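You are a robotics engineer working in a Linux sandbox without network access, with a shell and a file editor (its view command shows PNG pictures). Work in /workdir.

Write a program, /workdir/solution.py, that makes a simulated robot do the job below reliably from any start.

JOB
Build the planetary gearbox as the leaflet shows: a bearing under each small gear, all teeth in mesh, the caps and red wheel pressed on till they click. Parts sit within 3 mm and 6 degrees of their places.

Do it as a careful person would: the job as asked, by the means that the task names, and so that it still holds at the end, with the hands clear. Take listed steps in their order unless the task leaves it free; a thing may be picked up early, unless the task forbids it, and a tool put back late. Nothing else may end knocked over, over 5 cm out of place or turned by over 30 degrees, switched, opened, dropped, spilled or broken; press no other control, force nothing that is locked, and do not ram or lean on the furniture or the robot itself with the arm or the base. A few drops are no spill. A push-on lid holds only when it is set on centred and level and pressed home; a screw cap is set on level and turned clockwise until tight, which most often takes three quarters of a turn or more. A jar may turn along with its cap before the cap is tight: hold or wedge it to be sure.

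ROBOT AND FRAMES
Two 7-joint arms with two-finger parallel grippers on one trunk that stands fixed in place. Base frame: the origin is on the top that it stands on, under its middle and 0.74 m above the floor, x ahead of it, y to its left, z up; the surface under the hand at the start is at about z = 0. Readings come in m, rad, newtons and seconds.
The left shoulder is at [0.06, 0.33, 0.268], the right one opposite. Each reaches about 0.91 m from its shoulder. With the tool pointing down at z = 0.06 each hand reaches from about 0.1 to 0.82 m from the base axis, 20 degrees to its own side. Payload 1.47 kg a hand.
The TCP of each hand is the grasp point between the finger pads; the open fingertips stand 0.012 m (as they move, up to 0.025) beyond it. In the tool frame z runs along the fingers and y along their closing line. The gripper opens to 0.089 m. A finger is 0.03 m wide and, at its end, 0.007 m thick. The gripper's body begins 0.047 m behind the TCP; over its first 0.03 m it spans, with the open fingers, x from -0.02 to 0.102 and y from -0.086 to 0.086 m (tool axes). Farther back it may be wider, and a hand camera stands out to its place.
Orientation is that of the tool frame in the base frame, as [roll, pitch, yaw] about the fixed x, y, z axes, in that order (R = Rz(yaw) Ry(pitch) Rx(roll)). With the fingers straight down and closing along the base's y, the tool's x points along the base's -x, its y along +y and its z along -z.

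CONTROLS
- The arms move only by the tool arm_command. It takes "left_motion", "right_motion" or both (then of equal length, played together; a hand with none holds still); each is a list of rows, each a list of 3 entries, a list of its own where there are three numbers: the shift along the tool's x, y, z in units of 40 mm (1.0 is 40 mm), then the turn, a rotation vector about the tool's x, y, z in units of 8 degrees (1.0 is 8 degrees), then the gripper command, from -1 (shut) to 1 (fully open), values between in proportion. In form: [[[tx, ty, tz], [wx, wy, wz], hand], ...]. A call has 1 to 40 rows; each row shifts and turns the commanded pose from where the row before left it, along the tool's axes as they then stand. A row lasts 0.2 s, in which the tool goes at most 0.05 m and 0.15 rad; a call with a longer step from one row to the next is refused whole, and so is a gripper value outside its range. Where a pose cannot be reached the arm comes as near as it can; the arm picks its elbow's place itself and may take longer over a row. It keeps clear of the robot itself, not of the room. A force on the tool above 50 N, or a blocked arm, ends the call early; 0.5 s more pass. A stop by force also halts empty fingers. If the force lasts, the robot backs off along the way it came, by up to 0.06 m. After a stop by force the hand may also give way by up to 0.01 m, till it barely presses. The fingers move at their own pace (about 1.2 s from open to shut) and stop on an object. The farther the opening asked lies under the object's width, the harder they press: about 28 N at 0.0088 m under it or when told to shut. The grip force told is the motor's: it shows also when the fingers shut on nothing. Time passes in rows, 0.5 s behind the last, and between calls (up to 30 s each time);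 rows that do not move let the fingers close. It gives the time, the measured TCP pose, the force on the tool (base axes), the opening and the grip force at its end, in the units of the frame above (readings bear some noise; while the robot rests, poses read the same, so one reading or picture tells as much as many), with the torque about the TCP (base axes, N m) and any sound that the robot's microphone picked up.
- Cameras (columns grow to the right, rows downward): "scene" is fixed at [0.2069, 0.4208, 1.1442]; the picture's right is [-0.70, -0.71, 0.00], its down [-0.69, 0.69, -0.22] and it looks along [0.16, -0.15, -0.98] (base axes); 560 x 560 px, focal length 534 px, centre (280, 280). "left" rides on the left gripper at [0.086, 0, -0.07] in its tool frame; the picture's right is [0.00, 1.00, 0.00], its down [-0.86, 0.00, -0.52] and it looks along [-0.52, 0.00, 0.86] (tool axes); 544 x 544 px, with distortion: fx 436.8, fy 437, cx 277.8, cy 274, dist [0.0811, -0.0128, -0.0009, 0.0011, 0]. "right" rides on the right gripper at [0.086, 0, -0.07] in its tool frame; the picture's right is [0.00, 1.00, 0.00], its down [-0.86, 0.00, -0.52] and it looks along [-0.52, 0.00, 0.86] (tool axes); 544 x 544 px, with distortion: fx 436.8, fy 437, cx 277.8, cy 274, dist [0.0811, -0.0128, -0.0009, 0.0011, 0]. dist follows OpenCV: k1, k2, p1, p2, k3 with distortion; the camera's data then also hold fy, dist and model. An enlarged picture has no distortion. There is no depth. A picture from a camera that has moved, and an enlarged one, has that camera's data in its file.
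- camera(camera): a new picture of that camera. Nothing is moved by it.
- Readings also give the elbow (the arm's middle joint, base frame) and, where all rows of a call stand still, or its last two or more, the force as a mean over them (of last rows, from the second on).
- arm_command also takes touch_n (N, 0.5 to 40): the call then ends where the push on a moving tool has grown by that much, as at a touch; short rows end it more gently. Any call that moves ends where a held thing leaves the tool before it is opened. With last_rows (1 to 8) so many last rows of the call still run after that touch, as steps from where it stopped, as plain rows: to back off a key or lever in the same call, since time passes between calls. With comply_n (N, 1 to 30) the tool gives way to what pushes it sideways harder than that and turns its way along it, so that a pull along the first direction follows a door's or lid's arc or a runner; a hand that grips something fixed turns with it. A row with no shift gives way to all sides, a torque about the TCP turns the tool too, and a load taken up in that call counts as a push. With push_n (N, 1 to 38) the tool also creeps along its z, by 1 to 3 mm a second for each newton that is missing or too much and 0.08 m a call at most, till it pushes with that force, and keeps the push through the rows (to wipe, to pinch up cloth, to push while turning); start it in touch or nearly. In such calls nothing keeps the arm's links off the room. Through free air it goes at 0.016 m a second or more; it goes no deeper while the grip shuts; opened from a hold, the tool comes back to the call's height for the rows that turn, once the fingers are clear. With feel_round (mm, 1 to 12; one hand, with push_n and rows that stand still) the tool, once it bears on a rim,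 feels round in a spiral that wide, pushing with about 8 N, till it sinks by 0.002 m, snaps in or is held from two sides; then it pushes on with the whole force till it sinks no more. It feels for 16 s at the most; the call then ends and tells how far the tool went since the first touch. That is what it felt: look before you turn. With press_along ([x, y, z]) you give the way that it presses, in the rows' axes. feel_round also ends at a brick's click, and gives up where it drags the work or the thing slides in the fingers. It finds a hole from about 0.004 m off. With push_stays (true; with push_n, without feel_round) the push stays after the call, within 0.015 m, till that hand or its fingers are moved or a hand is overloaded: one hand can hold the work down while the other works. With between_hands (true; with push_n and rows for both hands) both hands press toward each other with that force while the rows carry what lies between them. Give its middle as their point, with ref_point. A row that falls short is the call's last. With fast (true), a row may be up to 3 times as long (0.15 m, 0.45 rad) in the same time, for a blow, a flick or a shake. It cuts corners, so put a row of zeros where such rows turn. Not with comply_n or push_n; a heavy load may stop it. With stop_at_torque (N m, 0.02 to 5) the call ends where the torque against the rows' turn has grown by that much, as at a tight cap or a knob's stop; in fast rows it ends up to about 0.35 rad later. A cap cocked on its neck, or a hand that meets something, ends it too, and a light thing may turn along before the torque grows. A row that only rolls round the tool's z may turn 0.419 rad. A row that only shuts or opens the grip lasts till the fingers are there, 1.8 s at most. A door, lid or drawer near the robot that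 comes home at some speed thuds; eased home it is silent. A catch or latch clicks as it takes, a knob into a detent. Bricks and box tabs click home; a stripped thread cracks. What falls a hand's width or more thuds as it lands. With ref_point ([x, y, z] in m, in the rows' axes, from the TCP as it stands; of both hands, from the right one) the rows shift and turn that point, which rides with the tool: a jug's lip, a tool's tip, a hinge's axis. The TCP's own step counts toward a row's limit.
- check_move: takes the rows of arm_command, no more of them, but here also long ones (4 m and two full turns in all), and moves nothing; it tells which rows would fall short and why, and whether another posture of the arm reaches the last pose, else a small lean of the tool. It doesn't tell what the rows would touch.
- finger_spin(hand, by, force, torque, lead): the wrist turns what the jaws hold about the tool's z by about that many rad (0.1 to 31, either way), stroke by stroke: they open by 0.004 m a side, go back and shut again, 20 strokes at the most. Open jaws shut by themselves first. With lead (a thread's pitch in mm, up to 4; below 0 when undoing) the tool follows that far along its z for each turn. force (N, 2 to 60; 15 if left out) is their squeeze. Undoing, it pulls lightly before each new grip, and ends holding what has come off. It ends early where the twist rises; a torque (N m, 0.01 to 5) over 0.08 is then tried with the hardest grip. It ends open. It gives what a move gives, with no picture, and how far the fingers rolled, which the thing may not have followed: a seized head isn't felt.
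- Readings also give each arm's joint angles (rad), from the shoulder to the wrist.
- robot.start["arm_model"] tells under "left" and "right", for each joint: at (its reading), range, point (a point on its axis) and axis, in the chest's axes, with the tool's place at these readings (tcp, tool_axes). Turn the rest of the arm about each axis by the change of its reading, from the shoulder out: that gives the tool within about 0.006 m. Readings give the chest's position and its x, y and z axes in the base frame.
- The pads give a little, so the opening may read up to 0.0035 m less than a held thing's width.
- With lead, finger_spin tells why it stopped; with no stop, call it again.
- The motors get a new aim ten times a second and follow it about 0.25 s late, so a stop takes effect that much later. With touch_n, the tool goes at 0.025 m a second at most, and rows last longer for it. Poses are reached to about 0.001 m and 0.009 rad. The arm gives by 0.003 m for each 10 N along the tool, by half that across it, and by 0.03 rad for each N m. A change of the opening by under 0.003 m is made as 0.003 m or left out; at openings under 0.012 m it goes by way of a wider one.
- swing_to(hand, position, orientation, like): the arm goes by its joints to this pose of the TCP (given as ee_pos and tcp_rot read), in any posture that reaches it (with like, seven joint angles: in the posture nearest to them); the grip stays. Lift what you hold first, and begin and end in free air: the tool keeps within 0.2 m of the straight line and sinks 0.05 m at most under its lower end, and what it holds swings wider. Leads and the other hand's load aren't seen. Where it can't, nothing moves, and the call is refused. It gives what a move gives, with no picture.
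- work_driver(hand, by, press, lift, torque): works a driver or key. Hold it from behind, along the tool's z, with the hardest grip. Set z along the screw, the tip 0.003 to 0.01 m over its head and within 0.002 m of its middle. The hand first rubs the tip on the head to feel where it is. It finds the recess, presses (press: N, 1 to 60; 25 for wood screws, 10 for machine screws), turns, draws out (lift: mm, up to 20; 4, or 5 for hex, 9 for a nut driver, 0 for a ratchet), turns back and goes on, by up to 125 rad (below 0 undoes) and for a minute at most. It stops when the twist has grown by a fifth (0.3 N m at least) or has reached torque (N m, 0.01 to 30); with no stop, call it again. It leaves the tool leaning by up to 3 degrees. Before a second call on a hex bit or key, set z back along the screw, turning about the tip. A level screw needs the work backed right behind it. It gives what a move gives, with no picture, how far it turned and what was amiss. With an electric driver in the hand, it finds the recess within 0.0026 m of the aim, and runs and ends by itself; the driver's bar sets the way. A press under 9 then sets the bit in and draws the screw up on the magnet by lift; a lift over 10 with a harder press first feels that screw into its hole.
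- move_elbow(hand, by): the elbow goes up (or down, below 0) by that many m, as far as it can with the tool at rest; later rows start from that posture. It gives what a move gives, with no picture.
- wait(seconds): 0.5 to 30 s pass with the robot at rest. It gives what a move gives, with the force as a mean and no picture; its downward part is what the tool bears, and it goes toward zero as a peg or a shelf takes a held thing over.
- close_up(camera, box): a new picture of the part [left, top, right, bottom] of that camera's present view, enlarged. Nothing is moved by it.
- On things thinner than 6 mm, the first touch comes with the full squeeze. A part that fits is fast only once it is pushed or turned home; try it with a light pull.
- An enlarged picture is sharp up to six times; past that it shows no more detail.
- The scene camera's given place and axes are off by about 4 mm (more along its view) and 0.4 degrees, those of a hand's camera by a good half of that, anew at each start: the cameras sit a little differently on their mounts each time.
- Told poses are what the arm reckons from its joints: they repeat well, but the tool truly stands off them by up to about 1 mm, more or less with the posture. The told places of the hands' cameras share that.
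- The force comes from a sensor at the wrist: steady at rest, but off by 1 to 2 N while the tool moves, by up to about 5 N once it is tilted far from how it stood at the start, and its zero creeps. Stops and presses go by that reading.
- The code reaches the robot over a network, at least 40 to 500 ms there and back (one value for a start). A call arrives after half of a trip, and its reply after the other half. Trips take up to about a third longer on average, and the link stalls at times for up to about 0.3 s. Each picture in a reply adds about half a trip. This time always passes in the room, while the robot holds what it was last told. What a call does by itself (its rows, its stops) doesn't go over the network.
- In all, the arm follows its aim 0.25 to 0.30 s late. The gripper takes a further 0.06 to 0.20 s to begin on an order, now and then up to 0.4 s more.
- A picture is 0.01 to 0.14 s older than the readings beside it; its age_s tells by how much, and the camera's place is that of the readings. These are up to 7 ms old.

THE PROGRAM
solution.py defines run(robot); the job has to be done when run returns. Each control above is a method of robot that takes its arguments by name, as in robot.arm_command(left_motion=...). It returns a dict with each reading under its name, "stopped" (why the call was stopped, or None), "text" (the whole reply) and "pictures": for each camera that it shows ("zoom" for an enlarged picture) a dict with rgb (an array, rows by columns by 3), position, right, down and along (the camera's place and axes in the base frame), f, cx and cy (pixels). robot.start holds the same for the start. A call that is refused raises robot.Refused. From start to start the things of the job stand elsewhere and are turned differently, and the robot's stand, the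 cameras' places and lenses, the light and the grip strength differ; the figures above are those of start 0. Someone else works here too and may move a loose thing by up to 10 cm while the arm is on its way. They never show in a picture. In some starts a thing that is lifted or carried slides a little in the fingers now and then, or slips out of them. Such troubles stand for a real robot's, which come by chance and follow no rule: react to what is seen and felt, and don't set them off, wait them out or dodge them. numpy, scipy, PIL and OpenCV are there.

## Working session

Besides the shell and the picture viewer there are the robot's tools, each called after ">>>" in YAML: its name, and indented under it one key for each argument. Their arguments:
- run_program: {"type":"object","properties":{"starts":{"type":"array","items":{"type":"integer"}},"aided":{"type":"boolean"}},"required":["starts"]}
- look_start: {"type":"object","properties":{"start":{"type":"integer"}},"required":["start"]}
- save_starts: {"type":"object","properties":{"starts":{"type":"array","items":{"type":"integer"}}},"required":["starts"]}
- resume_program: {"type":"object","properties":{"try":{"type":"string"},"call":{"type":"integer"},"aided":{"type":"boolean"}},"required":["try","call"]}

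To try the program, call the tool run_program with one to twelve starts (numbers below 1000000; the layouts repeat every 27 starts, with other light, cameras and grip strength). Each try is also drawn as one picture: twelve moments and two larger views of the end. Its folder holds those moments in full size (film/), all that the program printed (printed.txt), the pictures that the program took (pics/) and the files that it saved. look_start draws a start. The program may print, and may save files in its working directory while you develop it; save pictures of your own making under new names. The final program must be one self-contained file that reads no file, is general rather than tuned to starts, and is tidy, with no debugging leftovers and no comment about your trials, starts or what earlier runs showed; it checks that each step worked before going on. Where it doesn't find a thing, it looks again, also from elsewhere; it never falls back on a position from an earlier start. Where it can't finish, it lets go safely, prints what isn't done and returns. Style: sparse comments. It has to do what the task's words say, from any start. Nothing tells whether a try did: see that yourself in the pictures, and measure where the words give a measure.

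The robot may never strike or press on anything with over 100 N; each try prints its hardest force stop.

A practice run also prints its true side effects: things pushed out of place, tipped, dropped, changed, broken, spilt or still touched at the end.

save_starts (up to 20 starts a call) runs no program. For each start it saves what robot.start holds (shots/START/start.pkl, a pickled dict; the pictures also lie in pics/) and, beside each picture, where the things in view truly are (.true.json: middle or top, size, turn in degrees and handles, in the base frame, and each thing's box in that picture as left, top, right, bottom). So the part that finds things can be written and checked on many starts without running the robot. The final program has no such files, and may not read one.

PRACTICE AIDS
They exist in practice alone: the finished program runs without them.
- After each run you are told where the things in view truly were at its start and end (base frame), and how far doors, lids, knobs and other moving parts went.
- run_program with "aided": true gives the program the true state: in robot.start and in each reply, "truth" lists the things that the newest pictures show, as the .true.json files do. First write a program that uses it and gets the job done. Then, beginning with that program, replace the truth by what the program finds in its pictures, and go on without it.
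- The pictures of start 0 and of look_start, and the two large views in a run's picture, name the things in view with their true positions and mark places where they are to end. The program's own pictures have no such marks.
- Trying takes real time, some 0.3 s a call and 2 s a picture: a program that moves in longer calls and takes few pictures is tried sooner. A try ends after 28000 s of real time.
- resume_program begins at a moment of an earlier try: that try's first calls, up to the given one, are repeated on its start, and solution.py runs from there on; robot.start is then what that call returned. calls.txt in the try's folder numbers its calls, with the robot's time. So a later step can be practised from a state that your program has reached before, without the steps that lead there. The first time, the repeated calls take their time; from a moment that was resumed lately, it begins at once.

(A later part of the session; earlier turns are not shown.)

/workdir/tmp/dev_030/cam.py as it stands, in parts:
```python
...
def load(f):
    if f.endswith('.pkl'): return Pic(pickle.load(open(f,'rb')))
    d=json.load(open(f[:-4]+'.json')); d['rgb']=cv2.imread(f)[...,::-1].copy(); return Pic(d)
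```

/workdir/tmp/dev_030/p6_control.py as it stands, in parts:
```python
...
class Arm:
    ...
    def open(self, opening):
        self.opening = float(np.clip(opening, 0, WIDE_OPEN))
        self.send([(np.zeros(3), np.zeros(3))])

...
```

>>> run_program:
  starts: [8100,8101,8102,8104,8106,8108,8111,8114,8117,8120,8123,8126]

```text
start 8100: the program ran to its end; ended at 1022 s after 526 calls; force stops 0; side effects: none; picture: runs/033_start8100/film.png
truly, at the start (base frame, m): gearbox base middle [0.341, 0.208, 0.03], turned 139.0 degrees; ball bearing middle [0.598, 0.351, 0.016], turned -103.0 degrees; ball bearing middle [0.589, 0.312, 0.016], turned -103.0 degrees; ball bearing middle [0.58, 0.273, 0.016], turned -103.0 degrees; ball bearing middle [0.572, 0.234, 0.016], turned -103.0 degrees; sun gear middle [0.556, 0.444, 0.025], turned -54.0 degrees; planet gear middle [0.812, 0.462, 0.013], turned -166.0 degrees; planet gear middle [0.734, 0.298, 0.013], turned -172.0 degrees; planet gear middle [0.584, 0.506, 0.013], turned -40.0 degrees; ring gear middle [0.375, 0.464, 0.008], turned 51.0 degrees; spacer middle [0.16, 0.136, 0.015], turned 133.0 degrees; spacer middle [0.327, -0.065, 0.015], turned 97.0 degrees; spacer middle [0.225, -0.088, 0.015], turned 154.0 degrees; spacer middle [0.412, -0.22, 0.015], turned 121.0 degrees; cover frame middle [0.243, 0.062, 0.014], turned -131.0 degrees; locking cap middle [0.199, 0.291, 0.008], turned -155.0 degrees
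truly, at the end (base frame, m): gearbox base middle [0.343, 0.209, 0.03], turned 138.0 degrees; sun gear middle [0.343, 0.21, 0.039], turned -105.0 degrees; planet gear middle [0.333, 0.243, 0.027], turned 66.0 degrees; planet gear middle [0.378, 0.202, 0.027], turned 154.0 degrees; planet gear middle [0.319, 0.183, 0.027], turned -175.0 degrees; ring gear middle [0.343, 0.209, 0.02], turned -32.0 degrees; spacer middle [0.347, 0.125, 0.027], turned 152.0 degrees; spacer middle [0.428, 0.214, 0.027], turned -51.0 degrees; spacer middle [0.259, 0.205, 0.027], turned 98.0 degrees; spacer middle [0.339, 0.294, 0.027], turned 30.0 degrees; cover frame middle [0.343, 0.21, 0.045], turned -132.0 degrees; locking cap middle [0.339, 0.294, 0.058], turned 163.0 degrees; locking cap middle [0.347, 0.125, 0.058], turned 160.0 degrees; locking cap middle [0.258, 0.205, 0.058], turned 1.0 degrees; locking cap middle [0.428, 0.214, 0.058], turned 91.0 degrees; drive wheel middle [0.343, 0.21, 0.061], turned 141.0 degrees
The gearbox is built.

start 8101: the program ran to its end; ended at 1039 s after 497 calls; force stops 0; side effects: none; picture: runs/033_start8101/film.png
truly, at the start (base frame, m): gearbox base middle [0.258, 0.246, 0.03], turned -83.0 degrees; ball bearing middle [0.467, 0.418, 0.016], turned -101.0 degrees; ball bearing middle [0.459, 0.378, 0.016], turned -101.0 degrees; ball bearing middle [0.452, 0.339, 0.016], turned -101.0 degrees; ball bearing middle [0.444, 0.3, 0.016], turned -101.0 degrees; sun gear middle [0.359, 0.39, 0.025], turned 102.0 degrees; planet gear middle [0.396, 0.578, 0.013], turned 18.0 degrees; planet gear middle [0.157, 0.563, 0.013], turned -92.0 degrees; planet gear middle [0.105, 0.649, 0.013], turned -141.0 degrees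; ring gear middle [0.2, 0.435, 0.008], turned -108.0 degrees; spacer middle [0.376, 0.193, 0.015], turned 125.0 degrees; spacer middle [0.094, -0.01, 0.015], turned 64.0 degrees; spacer middle [0.398, 0.064, 0.015], turned 74.0 degrees; spacer middle [0.366, 0.115, 0.015], turned 13.0 degrees; cover frame middle [0.224, 0.052, 0.014], turned -79.0 degrees; locking cap middle [0.457, 0.065, 0.008], turned 50.0 degrees
truly, at the end (base frame, m): gearbox base middle [0.26, 0.247, 0.03], turned -82.0 degrees; sun gear middle [0.261, 0.247, 0.039], turned 68.0 degrees; planet gear middle [0.238, 0.275, 0.027], turned 83.0 degrees; planet gear middle [0.296, 0.252, 0.027], turned -156.0 degrees; planet gear middle [0.247, 0.214, 0.027], turned 22.0 degrees; ring gear middle [0.26, 0.247, 0.02], turned -122.0 degrees; spacer middle [0.328, 0.196, 0.027], turned 120.0 degrees; spacer middle [0.21, 0.179, 0.027], turned 27.0 degrees; spacer middle [0.192, 0.298, 0.027], turned 7.0 degrees; spacer middle [0.311, 0.315, 0.027], turned 96.0 degrees; cover frame middle [0.261, 0.247, 0.045], turned -82.0 degrees; locking cap middle [0.311, 0.315, 0.058], turned -43.0 degrees; locking cap middle [0.192, 0.298, 0.058], turned 117.0 degrees; locking cap middle [0.209, 0.179, 0.058], turned 126.0 degrees; locking cap middle [0.328, 0.196, 0.058], turned -96.0 degrees; drive wheel middle [0.261, 0.247, 0.061], turned -138.0 degrees
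The gearbox is built.

start 8102: the program ran to its end; ended at 1489 s after 644 calls; force stops 0; side effects: none; picture: runs/033_start8102/film.png
truly, at the start (base frame, m): gearbox base middle [0.204, 0.034, 0.03], turned 6.0 degrees; ball bearing middle [0.41, 0.234, 0.016], turned -74.0 degrees; ball bearing middle [0.42, 0.196, 0.016], turned -74.0 degrees; ball bearing middle [0.431, 0.157, 0.016], turned -74.0 degrees; ball bearing middle [0.442, 0.119, 0.016], turned -74.0 degrees; sun gear middle [0.475, 0.293, 0.025], turned 94.0 degrees; planet gear middle [0.07, 0.228, 0.013], turned -144.0 degrees; planet gear middle [0.147, 0.265, 0.013], turned -53.0 degrees; planet gear middle [0.142, 0.177, 0.013], turned 162.0 degrees; ring gear middle [0.275, 0.229, 0.008], turned -88.0 degrees; spacer middle [0.099, -0.183, 0.015], turned -28.0 degrees; spacer middle [0.261, -0.346, 0.015], turned -168.0 degrees; spacer middle [0.425, -0.146, 0.015], turned -47.0 degrees; spacer middle [0.347, -0.334, 0.015], turned -76.0 degrees; cover frame middle [0.278, -0.15, 0.014], turned -93.0 degrees; locking cap middle [0.224, -0.305, 0.008], turned -179.0 degrees
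truly, at the end (base frame, m): gearbox base middle [0.206, 0.034, 0.03], turned 7.0 degrees; sun gear middle [0.206, 0.035, 0.039], turned 6.0 degrees; planet gear middle [0.239, 0.02, 0.027], turned -69.0 degrees; planet gear middle [0.177, 0.013, 0.027], turned 53.0 degrees; planet gear middle [0.202, 0.07, 0.027], turned -157.0 degrees; ring gear middle [0.206, 0.034, 0.02], turned -133.0 degrees; spacer middle [0.153, -0.032, 0.027], turned -176.0 degrees; spacer middle [0.139, 0.087, 0.027], turned -133.0 degrees; spacer middle [0.259, 0.1, 0.027], turned -149.0 degrees; spacer middle [0.272, -0.018, 0.027], turned -62.0 degrees; cover frame middle [0.206, 0.035, 0.045], turned 7.0 degrees; locking cap middle [0.272, -0.018, 0.058], turned 113.0 degrees; locking cap middle [0.258, 0.101, 0.058], turned 114.0 degrees; locking cap middle [0.139, 0.087, 0.058], turned -100.0 degrees; locking cap middle [0.153, -0.032, 0.058], turned -63.0 degrees; drive wheel middle [0.206, 0.035, 0.061], turned -148.0 degrees
Setback with the bearing: the bearing does not go in.
Setback with the spacer: the spacer has slipped out.
Setback with the spacer: the left arm finds no free way.
Setback with the cap: the cap has slipped out.
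Setback with the cap: the cap has slipped out.
The gearbox is built.

start 8104: the program ran to its end; ended at 971 s after 474 calls; force stops 0; side effects: none; picture: runs/033_start8104/film.png
truly, at the start (base frame, m): gearbox base middle [0.43, 0.191, 0.03], turned -49.0 degrees; ball bearing middle [0.628, 0.328, 0.016], turned -146.0 degrees; ball bearing middle [0.595, 0.305, 0.016], turned -146.0 degrees; ball bearing middle [0.562, 0.283, 0.016], turned -146.0 degrees; ball bearing middle [0.529, 0.26, 0.016], turned -146.0 degrees; sun gear middle [0.697, 0.515, 0.025], turned 25.0 degrees; planet gear middle [0.276, 0.406, 0.013], turned -128.0 degrees; planet gear middle [0.588, 0.503, 0.013], turned -48.0 degrees; planet gear middle [0.65, 0.637, 0.013], turned -153.0 degrees; ring gear middle [0.46, 0.442, 0.008], turned 38.0 degrees; spacer middle [0.284, -0.01, 0.015], turned 97.0 degrees; spacer middle [0.116, 0.024, 0.015], turned 178.0 degrees; spacer middle [0.334, 0.031, 0.015], turned -101.0 degrees; spacer middle [0.258, -0.118, 0.015], turned 130.0 degrees; cover frame middle [0.22, 0.149, 0.014], turned -136.0 degrees; locking cap middle [-0.032, 0.09, 0.008], turned 27.0 degrees
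truly, at the end (base frame, m): gearbox base middle [0.432, 0.191, 0.03], turned -49.0 degrees; sun gear middle [0.433, 0.191, 0.039], turned 12.0 degrees; planet gear middle [0.46, 0.215, 0.027], turned -94.0 degrees; planet gear middle [0.399, 0.203, 0.027], turned -95.0 degrees; planet gear middle [0.44, 0.156, 0.027], turned 85.0 degrees; ring gear middle [0.433, 0.191, 0.02], turned -9.0 degrees; spacer middle [0.348, 0.197, 0.027], turned 154.0 degrees; spacer middle [0.426, 0.106, 0.027], turned -117.0 degrees; spacer middle [0.438, 0.276, 0.027], turned 29.0 degrees; spacer middle [0.517, 0.186, 0.027], turned -100.0 degrees; cover frame middle [0.433, 0.191, 0.045], turned -139.0 degrees; locking cap middle [0.426, 0.106, 0.058], turned 38.0 degrees; locking cap middle [0.517, 0.185, 0.058], turned 2.0 degrees; locking cap middle [0.348, 0.197, 0.058], turned -140.0 degrees; locking cap middle [0.438, 0.276, 0.058], turned -10.0 degrees; drive wheel middle [0.433, 0.191, 0.061], turned 102.0 degrees
Setback with the cap: the cap is not between the fingers.
Setback with the cap: the cap is no longer there.
The gearbox is built.

start 8106: the program ran to its end; ended at 1118 s after 507 calls; force stops 0; side effects: none; picture: runs/033_start8106/film.png
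truly, at the start (base frame, m): gearbox base middle [0.272, 0.265, 0.03], turned -87.0 degrees; ball bearing middle [0.408, 0.549, 0.016], turned -90.0 degrees; ball bearing middle [0.407, 0.509, 0.016], turned -90.0 degrees; ball bearing middle [0.407, 0.469, 0.016], turned -90.0 degrees; ball bearing middle [0.407, 0.429, 0.016], turned -90.0 degrees; sun gear middle [0.064, 0.452, 0.025], turned -31.0 degrees; planet gear middle [0.289, 0.591, 0.013], turned 167.0 degrees; planet gear middle [0.108, 0.548, 0.013], turned 43.0 degrees; ring gear middle [0.28, 0.471, 0.008], turned -96.0 degrees; spacer middle [0.401, 0.21, 0.015], turned -125.0 degrees; spacer middle [0.533, 0.05, 0.015], turned -80.0 degrees; cover frame middle [0.246, 0.031, 0.011], turned 100.0 degrees; locking cap middle [0.401, 0.01, 0.008], turned -119.0 degrees; locking cap middle [0.396, 0.073, 0.008], turned -31.0 degrees; locking cap middle [0.3, -0.095, 0.008], turned 39.0 degrees; locking cap middle [0.366, -0.173, 0.008], turned 7.0 degrees
truly, at the end (base frame, m): gearbox base middle [0.273, 0.265, 0.03], turned -88.0 degrees; sun gear middle [0.273, 0.266, 0.039], turned 61.0 degrees; planet gear middle [0.254, 0.296, 0.027], turned -71.0 degrees; planet gear middle [0.257, 0.233, 0.027], turned -161.0 degrees; planet gear middle [0.309, 0.267, 0.027], turned -43.0 degrees; ring gear middle [0.274, 0.265, 0.02], turned -97.0 degrees; spacer middle [0.336, 0.208, 0.027], turned 81.0 degrees; spacer middle [0.21, 0.323, 0.027], turned -140.0 degrees; spacer middle [0.216, 0.203, 0.027], turned 104.0 degrees; spacer middle [0.33, 0.328, 0.027], turned -77.0 degrees; cover frame middle [0.273, 0.266, 0.045], turned 92.0 degrees; locking cap middle [0.336, 0.208, 0.058], turned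 -42.0 degrees; locking cap middle [0.21, 0.323, 0.058], turned -12.0 degrees; locking cap middle [0.33, 0.328, 0.058], turned 132.0 degrees; locking cap middle [0.216, 0.203, 0.058], turned 39.0 degrees; drive wheel middle [0.273, 0.266, 0.061], turned -54.0 degrees
The gearbox is built.

start 8108: the program ran to its end; ended at 1608 s after 676 calls; force stops 0; side effects: none; picture: runs/033_start8108/film.png
truly, at the start (base frame, m): gearbox base middle [0.565, 0.111, 0.03], turned 10.0 degrees; ball bearing middle [0.727, -0.144, 0.016], turned 176.0 degrees; ball bearing middle [0.687, -0.141, 0.016], turned 176.0 degrees; ball bearing middle [0.647, -0.138, 0.016], turned 176.0 degrees; ball bearing middle [0.607, -0.135, 0.016], turned 176.0 degrees; sun gear middle [0.746, -0.06, 0.025], turned 49.0 degrees; planet gear middle [0.76, 0.204, 0.013], turned 98.0 degrees; planet gear middle [0.647, 0.24, 0.013], turned 151.0 degrees; planet gear middle [0.873, -0.262, 0.013], turned -18.0 degrees; ring gear middle [0.771, 0.055, 0.008], turned 178.0 degrees; spacer middle [0.15, -0.16, 0.015], turned 116.0 degrees; spacer middle [0.43, 0.104, 0.015], turned -71.0 degrees; spacer middle [0.393, 0.165, 0.015], turned -39.0 degrees; spacer middle [0.33, -0.097, 0.015], turned -93.0 degrees; cover frame middle [0.323, 0.008, 0.014], turned 171.0 degrees; locking cap middle [0.359, -0.133, 0.008], turned -88.0 degrees
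truly, at the end (base frame, m): gearbox base middle [0.565, 0.111, 0.03], turned 9.0 degrees; sun gear middle [0.565, 0.111, 0.039], turned 69.0 degrees; planet gear middle [0.538, 0.088, 0.027], turned 144.0 degrees; planet gear middle [0.559, 0.147, 0.027], turned 82.0 degrees; planet gear middle [0.599, 0.098, 0.027], turned 85.0 degrees; ring gear middle [0.565, 0.111, 0.02], turned -81.0 degrees; spacer middle [0.634, 0.061, 0.027], turned -133.0 degrees; spacer middle [0.615, 0.18, 0.027], turned 13.0 degrees; spacer middle [0.497, 0.161, 0.027], turned -46.0 degrees; spacer middle [0.516, 0.043, 0.027], turned 21.0 degrees; cover frame middle [0.565, 0.111, 0.045], turned -171.0 degrees; locking cap middle [0.664, -0.039, 0.008], turned -51.0 degrees; locking cap middle [0.515, 0.042, 0.058], turned -49.0 degrees; locking cap middle [0.496, 0.161, 0.058], turned -115.0 degrees; locking cap middle [0.615, 0.18, 0.058], turned 53.0 degrees; drive wheel middle [0.177, -0.005, 0.009], turned 103.0 degrees
Setback with the planet: the fingers met something above the planet.
Setback with the cap: the cap is not between the fingers.
Setback with the cap: the cap is no longer there.
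Setback with the cap: the cap does not come to rest on the table.
Setback with the cap: the cap does not come to rest on the table.
Setback with the cap: the cap does not come to rest on the table.
Setback with the cap: the cap does not come to rest on the table.
Setback with the cap: the cap does not come to rest on the table.
Setback with the cap: the cap does not come to rest on the table.
Setback with the cap: the cap does not come to rest on the table.
Setback with the cap: the cap does not come to rest on the table.
Setback with the cap: the cap does not come to rest on the table.
Setback with the cap: the cap does not come to rest on the table.
Setback with the cap: the cap does not come to rest on the table.
Setback with the cap: the cap does not come to rest on the table.
Setback with the cap: the cap does not come to rest on the table.
Setback with the cap: the cap does not come to rest on the table.
Setback with the cap: the cap does not come to rest on the table.
Setback with the cap: the cap does not come to rest on the table.
Setback with the cap: the cap does not come to rest on the table.
Setback with the cap: the cap does not come to rest on the table.
Setback with the cap: the cap does not come to rest on the table.
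Setback with the cap: the cap does not come to rest on the table.
Setback with the cap: the cap does not come to rest on the table.
Setback with the cap: the cap does not come to rest on the table.
Setback with the cap: the cap does not come to rest on the table.
Setback with the cap: the cap does not come to rest on the table.
Setback with the cap: the cap does not come to rest on the table.
Setback with the cap: the cap does not come to rest on the table.
Setback with the cap: the cap does not come to rest on the table.
Setback with the cap: the cap does not come to rest on the table.
Setback with the cap: the cap does not come to rest on the table.
Setback with the cap: the cap does not come to rest on the table.
Stopped, as the cap does not come to rest on the table. Not done: cap, wheel

start 8111: the program ran to its end; ended at 886 s after 453 calls; force stops 1, the hardest at 51 N; side effects: none; picture: runs/033_start8111/film.png
truly, at the start (base frame, m): gearbox base middle [0.327, 0.341, 0.03], turned 130.0 degrees; ball bearing middle [0.598, 0.327, 0.016], turned -131.0 degrees; ball bearing middle [0.572, 0.297, 0.016], turned -131.0 degrees; ball bearing middle [0.546, 0.267, 0.016], turned -131.0 degrees; ball bearing middle [0.52, 0.236, 0.016], turned -131.0 degrees; sun gear middle [0.374, 0.505, 0.025], turned 120.0 degrees; planet gear middle [0.531, 0.625, 0.013], turned 129.0 degrees; planet gear middle [0.402, 0.181, 0.013], turned 119.0 degrees; planet gear middle [0.645, 0.36, 0.013], turned 47.0 degrees; ring gear middle [0.495, 0.425, 0.008], turned -127.0 degrees; spacer middle [0.181, 0.0, 0.015], turned -8.0 degrees; spacer middle [0.259, -0.025, 0.015], turned 145.0 degrees; spacer middle [0.4, 0.08, 0.015], turned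 -78.0 degrees; cover frame middle [0.224, 0.177, 0.013], turned -129.0 degrees; locking cap middle [0.074, -0.101, 0.008], turned -168.0 degrees; locking cap middle [0.248, -0.077, 0.008], turned -94.0 degrees
truly, at the end (base frame, m): gearbox base middle [0.329, 0.34, 0.03], turned 129.0 degrees; sun gear middle [0.33, 0.339, 0.039], turned 67.0 degrees; planet gear middle [0.324, 0.375, 0.027], turned -4.0 degrees; planet gear middle [0.302, 0.317, 0.027], turned -4.0 degrees; planet gear middle [0.363, 0.326, 0.027], turned 25.0 degrees; ring gear middle [0.33, 0.34, 0.02], turned 159.0 degrees; spacer middle [0.414, 0.331, 0.027], turned 47.0 degrees; spacer middle [0.321, 0.255, 0.027], turned 107.0 degrees; spacer middle [0.245, 0.348, 0.027], turned 151.0 degrees; spacer middle [0.338, 0.424, 0.027], turned -60.0 degrees; cover frame middle [0.33, 0.339, 0.045], turned -51.0 degrees; locking cap middle [0.414, 0.331, 0.058], turned -129.0 degrees; locking cap middle [0.338, 0.424, 0.058], turned 170.0 degrees; locking cap middle [0.245, 0.348, 0.058], turned -29.0 degrees; locking cap middle [0.321, 0.255, 0.058], turned -115.0 degrees; drive wheel middle [0.33, 0.339, 0.061], turned -158.0 degrees
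Setback with the bearing: the bearing does not go in.
The gearbox is built.

start 8114: the program ran to its end; ended at 950 s after 422 calls; force stops 0; side effects: none; picture: runs/033_start8114/film.png
truly, at the start (base frame, m): gearbox base middle [0.371, 0.177, 0.03], turned -139.0 degrees; ball bearing middle [0.641, 0.337, 0.016], turned -147.0 degrees; ball bearing middle [0.608, 0.315, 0.016], turned -147.0 degrees; ball bearing middle [0.574, 0.293, 0.016], turned -147.0 degrees; ball bearing middle [0.541, 0.271, 0.016], turned -147.0 degrees; sun gear middle [0.518, 0.137, 0.025], turned 26.0 degrees; planet gear middle [0.554, 0.386, 0.013], turned 7.0 degrees; planet gear middle [0.232, 0.316, 0.013], turned -171.0 degrees; planet gear middle [0.679, 0.513, 0.013], turned 74.0 degrees; ring gear middle [0.453, 0.486, 0.008], turned 89.0 degrees; spacer middle [0.202, 0.266, 0.015], turned 77.0 degrees; spacer middle [0.24, -0.122, 0.015], turned -42.0 degrees; spacer middle [0.181, -0.192, 0.015], turned -92.0 degrees; spacer middle [0.336, -0.115, 0.015], turned 117.0 degrees; cover frame middle [0.238, 0.044, 0.014], turned -144.0 degrees; locking cap middle [0.187, -0.071, 0.008], turned -39.0 degrees
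truly, at the end (base frame, m): gearbox base middle [0.372, 0.177, 0.03], turned -139.0 degrees; sun gear middle [0.373, 0.177, 0.039], turned 41.0 degrees; planet gear middle [0.396, 0.15, 0.027], turned -64.0 degrees; planet gear middle [0.337, 0.17, 0.027], turned 146.0 degrees; planet gear middle [0.385, 0.211, 0.027], turned 115.0 degrees; ring gear middle [0.372, 0.178, 0.02], turned 51.0 degrees; spacer middle [0.288, 0.184, 0.027], turned 72.0 degrees; spacer middle [0.457, 0.171, 0.027], turned -91.0 degrees; spacer middle [0.379, 0.262, 0.027], turned 67.0 degrees; spacer middle [0.366, 0.093, 0.027], turned -22.0 degrees; cover frame middle [0.373, 0.177, 0.045], turned -139.0 degrees; locking cap middle [0.378, 0.262, 0.058], turned -29.0 degrees; locking cap middle [0.288, 0.183, 0.058], turned 0.0 degrees; locking cap middle [0.457, 0.171, 0.058], turned 89.0 degrees; locking cap middle [0.366, 0.093, 0.058], turned 177.0 degrees; drive wheel middle [0.373, 0.177, 0.061], turned -23.0 degrees
The gearbox is built.

start 8117: the program ran to its end; ended at 983 s after 504 calls; force stops 0; side effects: none; picture: runs/033_start8117/film.png
truly, at the start (base frame, m): gearbox base middle [0.215, 0.043, 0.03], turned -6.0 degrees; ball bearing middle [0.387, 0.333, 0.016], turned -90.0 degrees; ball bearing middle [0.387, 0.293, 0.016], turned -90.0 degrees; ball bearing middle [0.388, 0.253, 0.016], turned -90.0 degrees; ball bearing middle [0.388, 0.213, 0.016], turned -90.0 degrees; sun gear middle [0.476, 0.418, 0.025], turned -55.0 degrees; planet gear middle [0.216, 0.418, 0.013], turned -108.0 degrees; planet gear middle [0.247, 0.537, 0.013], turned -170.0 degrees; planet gear middle [0.32, 0.418, 0.013], turned -170.0 degrees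; ring gear middle [0.212, 0.233, 0.008], turned -73.0 degrees; spacer middle [0.308, -0.3, 0.015], turned -26.0 degrees; spacer middle [0.063, -0.058, 0.015], turned -71.0 degrees; spacer middle [0.193, -0.074, 0.015], turned -157.0 degrees; spacer middle [0.337, -0.395, 0.015], turned 70.0 degrees; cover frame middle [0.314, -0.15, 0.014], turned -74.0 degrees; locking cap middle [0.146, -0.183, 0.008], turned 46.0 degrees
truly, at the end (base frame, m): gearbox base middle [0.216, 0.042, 0.03], turned -7.0 degrees; sun gear middle [0.217, 0.043, 0.039], turned -126.0 degrees; planet gear middle [0.245, 0.021, 0.027], turned -143.0 degrees; planet gear middle [0.183, 0.028, 0.027], turned 157.0 degrees; planet gear middle [0.221, 0.078, 0.027], turned 39.0 degrees; ring gear middle [0.216, 0.042, 0.02], turned -27.0 degrees; spacer middle [0.269, -0.024, 0.027], turned -32.0 degrees; spacer middle [0.283, 0.095, 0.027], turned -165.0 degrees; spacer middle [0.149, -0.011, 0.027], turned 122.0 degrees; cover frame middle [0.216, 0.043, 0.045], turned -97.0 degrees; locking cap middle [0.164, 0.109, 0.058], turned 39.0 degrees; locking cap middle [0.283, 0.095, 0.058], turned -112.0 degrees; locking cap middle [0.15, -0.01, 0.058], turned -54.0 degrees; locking cap middle [0.269, -0.024, 0.058], turned -35.0 degrees; drive wheel middle [0.217, 0.043, 0.061], turned 20.0 degrees; bearing holder middle [0.387, 0.273, 0.009], turned -90.0 degrees
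Setback with the planet: the planet has slipped out.
The gearbox is built.

start 8120: the program ran to its end; ended at 1201 s after 631 calls; force stops 0; side effects: none; picture: runs/033_start8120/film.png
truly, at the start (base frame, m): gearbox base middle [0.379, -0.257, 0.03], turned -46.0 degrees; ball bearing middle [0.329, -0.031, 0.016], turned -51.0 degrees; ball bearing middle [0.38, -0.093, 0.016], turned -51.0 degrees; ball bearing middle [0.405, -0.124, 0.016], turned -51.0 degrees; sun gear middle [0.078, 0.091, 0.025], turned 41.0 degrees; planet gear middle [0.101, -0.201, 0.013], turned -48.0 degrees; planet gear middle [0.193, -0.015, 0.013], turned -104.0 degrees; planet gear middle [-0.002, -0.149, 0.013], turned -108.0 degrees; ring gear middle [0.236, -0.149, 0.008], turned -145.0 degrees; spacer middle [0.781, -0.469, 0.015], turned 168.0 degrees; spacer middle [0.611, -0.478, 0.015], turned -137.0 degrees; spacer middle [0.571, -0.216, 0.015], turned -49.0 degrees; spacer middle [0.514, -0.553, 0.015], turned 119.0 degrees; cover frame middle [0.43, -0.464, 0.011], turned -37.0 degrees; locking cap middle [0.785, -0.367, 0.008], turned -42.0 degrees; locking cap middle [0.589, -0.281, 0.008], turned 69.0 degrees
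truly, at the end (base frame, m): gearbox base middle [0.381, -0.259, 0.03], turned -45.0 degrees; sun gear middle [0.381, -0.259, 0.039], turned -44.0 degrees; planet gear middle [0.346, -0.249, 0.027], turned -120.0 degrees; planet gear middle [0.407, -0.233, 0.027], turned -121.0 degrees; planet gear middle [0.39, -0.293, 0.027], turned 28.0 degrees; ring gear middle [0.381, -0.259, 0.02], turned -105.0 degrees; spacer middle [0.381, -0.343, 0.027], turned 90.0 degrees; spacer middle [0.381, -0.174, 0.027], turned 148.0 degrees; spacer middle [0.296, -0.258, 0.027], turned 102.0 degrees; spacer middle [0.465, -0.259, 0.027], turned 150.0 degrees; cover frame middle [0.381, -0.259, 0.045], turned 45.0 degrees; locking cap middle [0.296, -0.259, 0.058], turned -25.0 degrees; locking cap middle [0.381, -0.174, 0.058], turned -96.0 degrees; locking cap middle [0.466, -0.259, 0.058], turned 15.0 degrees; locking cap middle [0.381, -0.344, 0.058], turned -79.0 degrees; drive wheel middle [0.381, -0.259, 0.061], turned -41.0 degrees
Setback with the planet: the planet does not go in.
Setback with the cap: the cap has slipped out.
The gearbox is built.

start 8123: the program ran to its end; ended at 1334 s after 694 calls; force stops 0; side effects: none; picture: runs/033_start8123/film.png
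truly, at the start (base frame, m): gearbox base middle [0.382, 0.099, 0.03], turned 11.0 degrees; ball bearing middle [0.522, -0.151, 0.016], turned 141.0 degrees; ball bearing middle [0.491, -0.126, 0.016], turned 141.0 degrees; ball bearing middle [0.459, -0.101, 0.016], turned 141.0 degrees; ball bearing middle [0.428, -0.076, 0.016], turned 141.0 degrees; sun gear middle [0.598, -0.097, 0.025], turned -152.0 degrees; planet gear middle [0.596, 0.284, 0.013], turned -36.0 degrees; planet gear middle [0.739, 0.095, 0.013], turned -124.0 degrees; planet gear middle [0.707, -0.074, 0.013], turned -80.0 degrees; ring gear middle [0.561, 0.065, 0.008], turned 99.0 degrees; spacer middle [0.067, -0.137, 0.015], turned 11.0 degrees; spacer middle [0.064, 0.228, 0.015], turned -49.0 degrees; spacer middle [0.054, -0.206, 0.015], turned 103.0 degrees; spacer middle [-0.038, 0.092, 0.015], turned 38.0 degrees; cover frame middle [0.197, 0.013, 0.014], turned -177.0 degrees; locking cap middle [0.186, -0.097, 0.008], turned -149.0 degrees
truly, at the end (base frame, m): gearbox base middle [0.384, 0.098, 0.03], turned 11.0 degrees; sun gear middle [0.384, 0.098, 0.039], turned -140.0 degrees; planet gear middle [0.377, 0.133, 0.027], turned -124.0 degrees; planet gear middle [0.418, 0.086, 0.027], turned -125.0 degrees; planet gear middle [0.357, 0.075, 0.027], turned -66.0 degrees; ring gear middle [0.384, 0.098, 0.02], turned 131.0 degrees; spacer middle [0.337, 0.028, 0.027], turned -48.0 degrees; spacer middle [0.432, 0.169, 0.027], turned -25.0 degrees; cover frame middle [0.384, 0.098, 0.045], turned 101.0 degrees; locking cap middle [0.432, 0.168, 0.058], turned 177.0 degrees; locking cap middle [0.336, 0.028, 0.058], turned -3.0 degrees; locking cap middle [0.454, 0.051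, 0.058], turned 90.0 degrees; drive wheel middle [0.384, 0.098, 0.061], turned -53.0 degrees; leaflet middle [0.375, -0.321, 0.133], turned -172.0 degrees; cover rest middle [0.197, 0.012, 0.005], turned -177.0 degrees; bearing holder middle [0.475, -0.114, 0.009], turned 141.0 degrees
Setback with the planet: the planet has slipped out.
Setback with the cap: the cap has slipped out.
Setback with the cap: the cap has slipped out.
Setback with the cap: the cap has slipped out.
The gearbox is built.

start 8126: the simulator could not run this start; take another
```

```bash
cd /workdir; sed -n '400,680p' runs/033_start8108/calls.txt | awk '{printf "%s:%s:%s  ", $1,$2,substr($4,1,5)} END{print ""}'; ls runs/033_start8108/pics | grep png | tail -60 | tr '\n' ' '
```

```text
400:916.8:arm_c  401:918.2:arm_c  402:919.4:swing  403:919.8:camer  404:922.1:swing  405:926.2:swing  406:926.6:camer  407:928.6:swing  408:929.1:camer  409:932.0:swing  410:932.4:camer  411:935.9:swing  412:936.2:camer  413:943.1:swing  414:943.5:camer  415:949.7:swing  416:950.1:camer  417:951.8:arm_c  418:954.5:swing  419:957.6:swing  420:960.9:swing  421:963.9:swing  422:966.6:swing  423:968.6:swing  424:969.0:camer  425:969.7:close  426:973.0:arm_c  427:976.2:arm_c  428:977.9:arm_c  429:980.9:arm_c  430:982.9:swing  431:983.3:camer  432:986.9:arm_c  433:987.4:close  434:992.0:arm_c  435:993.7:arm_c  436:996.3:arm_c  437:996.7:close  438:998.7:arm_c  439:1000.2:arm_c  440:1001.9:arm_c  441:1007.6:arm_c  442:1009.0:arm_c  443:1010.2:arm_c  444:1017.2:arm_c  445:1018.6:arm_c  446:1020.0:arm_c  447:1021.6:swing  448:1025.0:swing  449:1027.6:swing  450:1030.9:swing  451:1031.4:camer  452:1035.9:swing  453:1036.3:camer  454:1039.9:swing  455:1043.2:swing  456:1045.9:swing  457:1048.1:swing  458:1048.5:camer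  459:1050.5:swing  460:1050.9:camer  461:1054.6:swing  462:1057.6:swing  463:1059.5:swing  464:1062.8:swing  465:1066.2:swing  466:1066.7:camer  467:1070.7:swing  468:1071.2:camer  469:1075.7:swing  470:1076.1:camer  471:1079.2:arm_c  472:1084.0:swing  473:1084.4:camer  474:1085.1:close  475:1088.0:arm_c  476:1091.2:arm_c  477:1093.0:arm_c  478:1096.2:arm_c  479:1098.6:swing  480:1099.0:camer  481:1102.6:arm_c  482:1105.7:arm_c  483:1109.0:arm_c  484:1113.5:swing  485:1116.6:swing  486:1117.0:camer  487:1120.1:arm_c  488:1122.2:arm_c  489:1125.5:arm_c  490:1129.2:swing  491:1132.4:swing  492:1132.8:camer  493:1135.9:arm_c  494:1137.9:arm_c  495:1141.1:arm_c  496:1147.0:swing  497:1147.4:camer  498:1150.4:arm_c  499:1152.6:arm_c  500:1156.0:arm_c  501:1159.6:swing  502:1162.8:swing  503:1163.2:camer  504:1166.2:arm_c  505:1168.5:arm_c  506:1171.9:arm_c  507:1177.7:swing  508:1178.2:camer  509:1181.3:arm_c  510:1183.6:arm_c  511:1187.1:arm_c  512:1190.7:swing  513:1193.8:swing  514:1194.3:camer  515:1197.4:arm_c  516:1199.7:arm_c  517:1203.2:arm_c  518:1209.3:swing  519:1209.7:camer  520:1212.7:arm_c  521:1215.0:arm_c  522:1218.4:arm_c  523:1222.1:swing  524:1225.2:swing  525:1225.6:camer  526:1228.6:arm_c  527:1230.9:arm_c  528:1234.5:arm_c  529:1240.5:swing  530:1240.9:camer  531:1244.1:arm_c  532:1246.4:arm_c  533:1249.9:arm_c  534:1253.6:swing  535:1256.7:swing  536:1257.1:camer  537:1260.2:arm_c  538:1262.6:arm_c  539:1266.0:arm_c  540:1271.9:swing  541:1272.3:camer  542:1275.4:arm_c  543:1277.7:arm_c  544:1281.3:arm_c  545:1284.9:swing  546:1288.1:swing  547:1288.4:camer  548:1291.5:arm_c  549:1293.9:arm_c  550:1297.4:arm_c  551:1303.3:swing  552:1303.7:camer  553:1306.8:arm_c  554:1309.2:arm_c  555:1312.6:arm_c  556:1316.3:swing  557:1319.4:swing  558:1319.9:camer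  559:1323.0:arm_c  560:1325.3:arm_c  561:1328.7:arm_c  562:1334.7:swing  563:1335.0:camer  564:1338.1:arm_c  565:1340.4:arm_c  566:1343.8:arm_c  567:1347.5:swing  568:1350.6:swing  569:1351.0:camer  570:1354.1:arm_c  571:1356.4:arm_c  572:1359.9:arm_c  573:1365.8:swing  574:1366.2:camer  575:1369.2:arm_c  576:1371.6:arm_c  577:1374.8:arm_c  578:1378.4:swing  579:1381.5:swing  580:1381.9:camer  581:1384.9:arm_c  582:1387.2:arm_c  583:1390.6:arm_c  584:1396.4:swing  585:1396.8:camer  586:1399.9:arm_c  587:1402.3:arm_c  588:1405.4:arm_c  589:1409.1:swing  590:1412.2:swing  591:1412.6:camer  592:1415.7:arm_c  593:1418.1:arm_c  594:1421.4:arm_c  595:1427.4:swing  596:1427.9:camer  597:1430.9:arm_c  598:1433.2:arm_c  599:1436.7:arm_c  600:1440.3:swing  601:1443.4:swing  602:1443.8:camer  603:1446.9:arm_c  604:1449.3:arm_c  605:1452.7:arm_c  606:1458.6:swing  607:1459.0:camer  608:1462.1:arm_c  609:1464.5:arm_c  610:1467.8:arm_c  611:1471.5:swing  612:1474.7:swing  613:1475.1:camer  614:1478.2:arm_c  615:1480.6:arm_c  616:1484.0:arm_c  617:1489.9:swing  618:1490.4:camer  619:1493.4:arm_c  620:1495.8:arm_c  621:1499.2:arm_c  622:1502.8:swing  623:1505.8:swing  624:1506.2:camer  625:1509.3:arm_c  626:1511.7:arm_c  627:1515.0:arm_c  628:1520.9:swing  629:1521.3:camer  630:1524.4:arm_c  631:1526.8:arm_c  632:1530.1:arm_c  633:1533.8:swing  634:1536.9:swing  635:1537.3:camer  636:1540.3:arm_c  637:1542.6:arm_c  638:1545.8:arm_c  639:1551.2:swing  640:1551.6:camer  641:1554.7:arm_c  642:1556.8:arm_c  643:1560.0:arm_c  644:1565.2:swing  645:1565.6:camer  646:1568.7:arm_c  647:1570.7:arm_c  648:1574.0:arm_c  649:1579.1:swing  650:1579.5:camer  651:1582.6:arm_c  652:1584.8:arm_c  653:1588.0:arm_c  654:1593.0:swing  655:1593.5:camer  656:1596.6:arm_c  657:1598.9:arm_c  658:1600.4:arm_c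  659:1601.9:arm_c  660:1605.3:arm_c  661:1608.1:swing  
419_zoom.png 425_left.png 427_zoom.png 431_zoom.png 444_right.png 445_zoom.png 453_right.png 456_left.png 458_left.png 460_left.png 462_left.png 464_left.png 467_left.png 475_right.png 476_zoom.png 482_right.png 484_zoom.png 489_zoom.png 503_left.png 505_right.png 511_left.png 513_right.png 519_left.png 521_left.png 523_right.png 526_left.png 527_zoom.png 533_left.png 541_left.png 548_left.png 553_left.png 560_left.png 566_left.png 573_left.png 578_left.png 585_left.png 591_left.png 598_left.png 603_left.png 610_left.png 616_left.png 623_left.png 628_left.png 635_left.png 641_left.png 648_left.png 653_left.png 660_left.png 665_left.png 673_left.png 678_left.png 685_left.png 690_left.png 697_left.png 703_left.png 710_left.png 715_left.png 720_left.png 725_left.png 730_left.png 
```

View /workdir/runs/033_start8108/film.png

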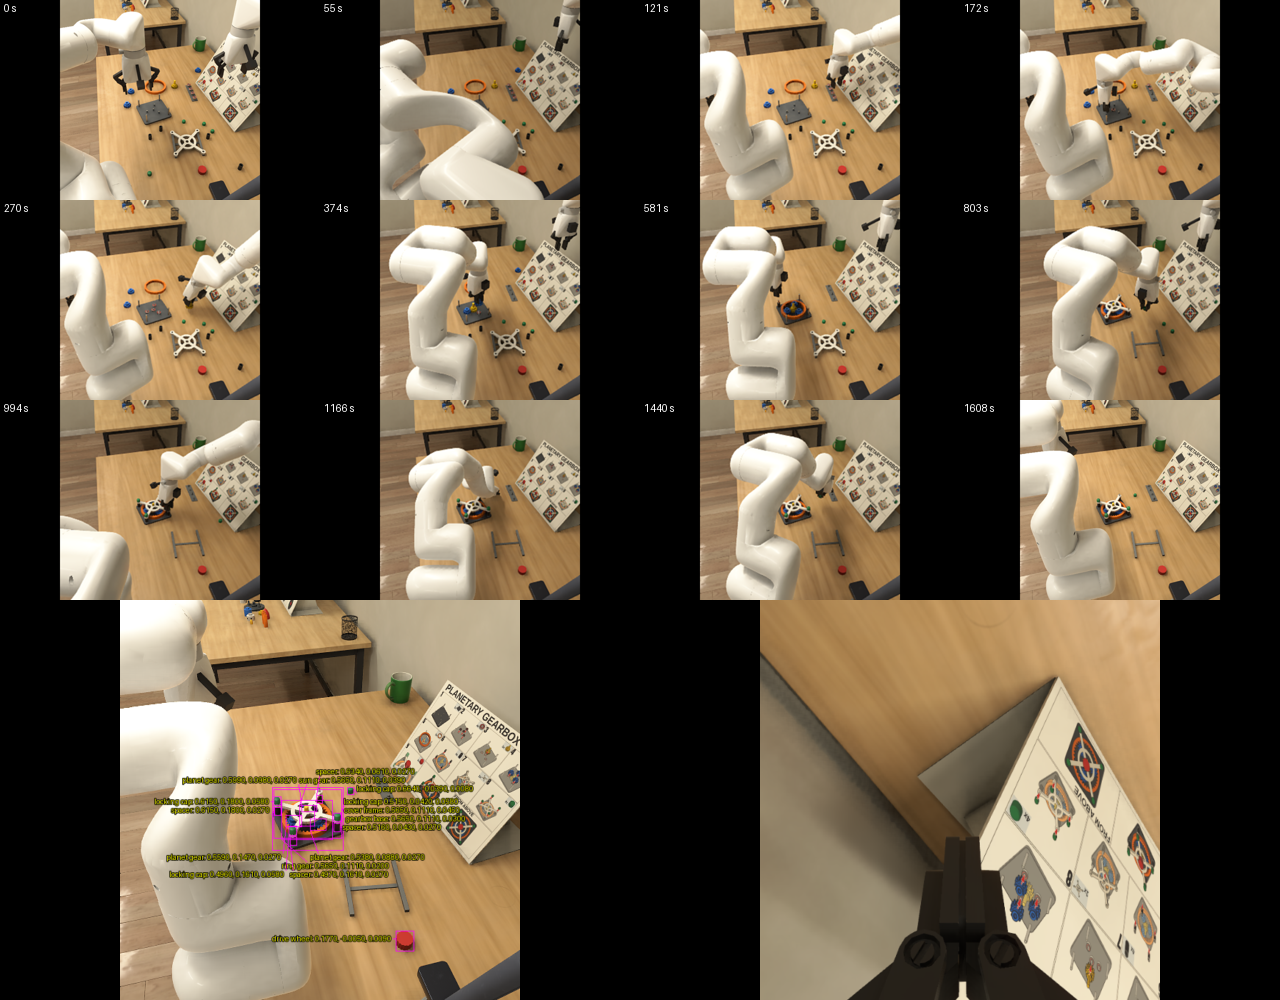

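```bash
cd /workdir; python - <<'E'
import json, numpy as np
from PIL import Image
d='runs/033_start8108/pics/'
names=['526_left','527_zoom','533_left','541_left','548_left','553_left','560_left','566_left']
for n in names+['715_left','720_left','725_left','730_left']:
    j=json.load(open(d+n+'.json'))
    p,r,dn,al=(np.array(j[k]) for k in ('position','right','down','along'))
    # tool axes from the camera's
    z=.857*al-.515*dn; x=-.515*al-.857*dn
    tcp=p-.086*x+.07*z
    print(n,'tcp',tcp.round(3),'z',z.round(2),'x',x.round(2))
ims=[np.array(Image.open(d+n+'.png').convert('RGB').resize((380,380))) for n in names]
Image.fromarray(np.vstack([np.hstack(ims[:4]),np.hstack(ims[4:])])).save('tmp/a.png')
E
```

```text
526_left tcp [ 0.408 -0.15   0.121] z [ 0.05 -0.61 -0.79] x [ 0.07 -0.79  0.61]
527_zoom tcp [ 0.408 -0.15   0.121] z [ 0.05 -0.61 -0.79] x [ 0.07 -0.79  0.61]
533_left tcp [0.446 0.005 0.121] z [ 0.21 -0.58 -0.79] x [ 0.27 -0.74  0.62]
541_left tcp [ 0.518 -0.061  0.121] z [ 0.61 -0.11 -0.79] x [ 0.78 -0.14  0.61]
548_left tcp [0.635 0.001 0.121] z [ 0.35 -0.5  -0.79] x [ 0.45 -0.65  0.61]
553_left tcp [ 0.518 -0.061  0.121] z [ 0.61 -0.11 -0.79] x [ 0.77 -0.14  0.62]
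560_left tcp [0.635 0.001 0.121] z [ 0.35 -0.5  -0.79] x [ 0.45 -0.65  0.61]
566_left tcp [ 0.518 -0.061  0.121] z [ 0.61 -0.11 -0.79] x [ 0.77 -0.14  0.62]
715_left tcp [ 0.517 -0.061  0.121] z [ 0.61 -0.1  -0.79] x [ 0.78 -0.14  0.62]
720_left tcp [0.635 0.001 0.121] z [ 0.36 -0.5  -0.79] x [ 0.45 -0.65  0.61]
725_left tcp [ 0.517 -0.06   0.121] z [ 0.6  -0.1  -0.79] x [ 0.78 -0.13  0.61]
730_left tcp [0.635 0.002 0.121] z [ 0.35 -0.5  -0.79] x [ 0.45 -0.65  0.61]
```

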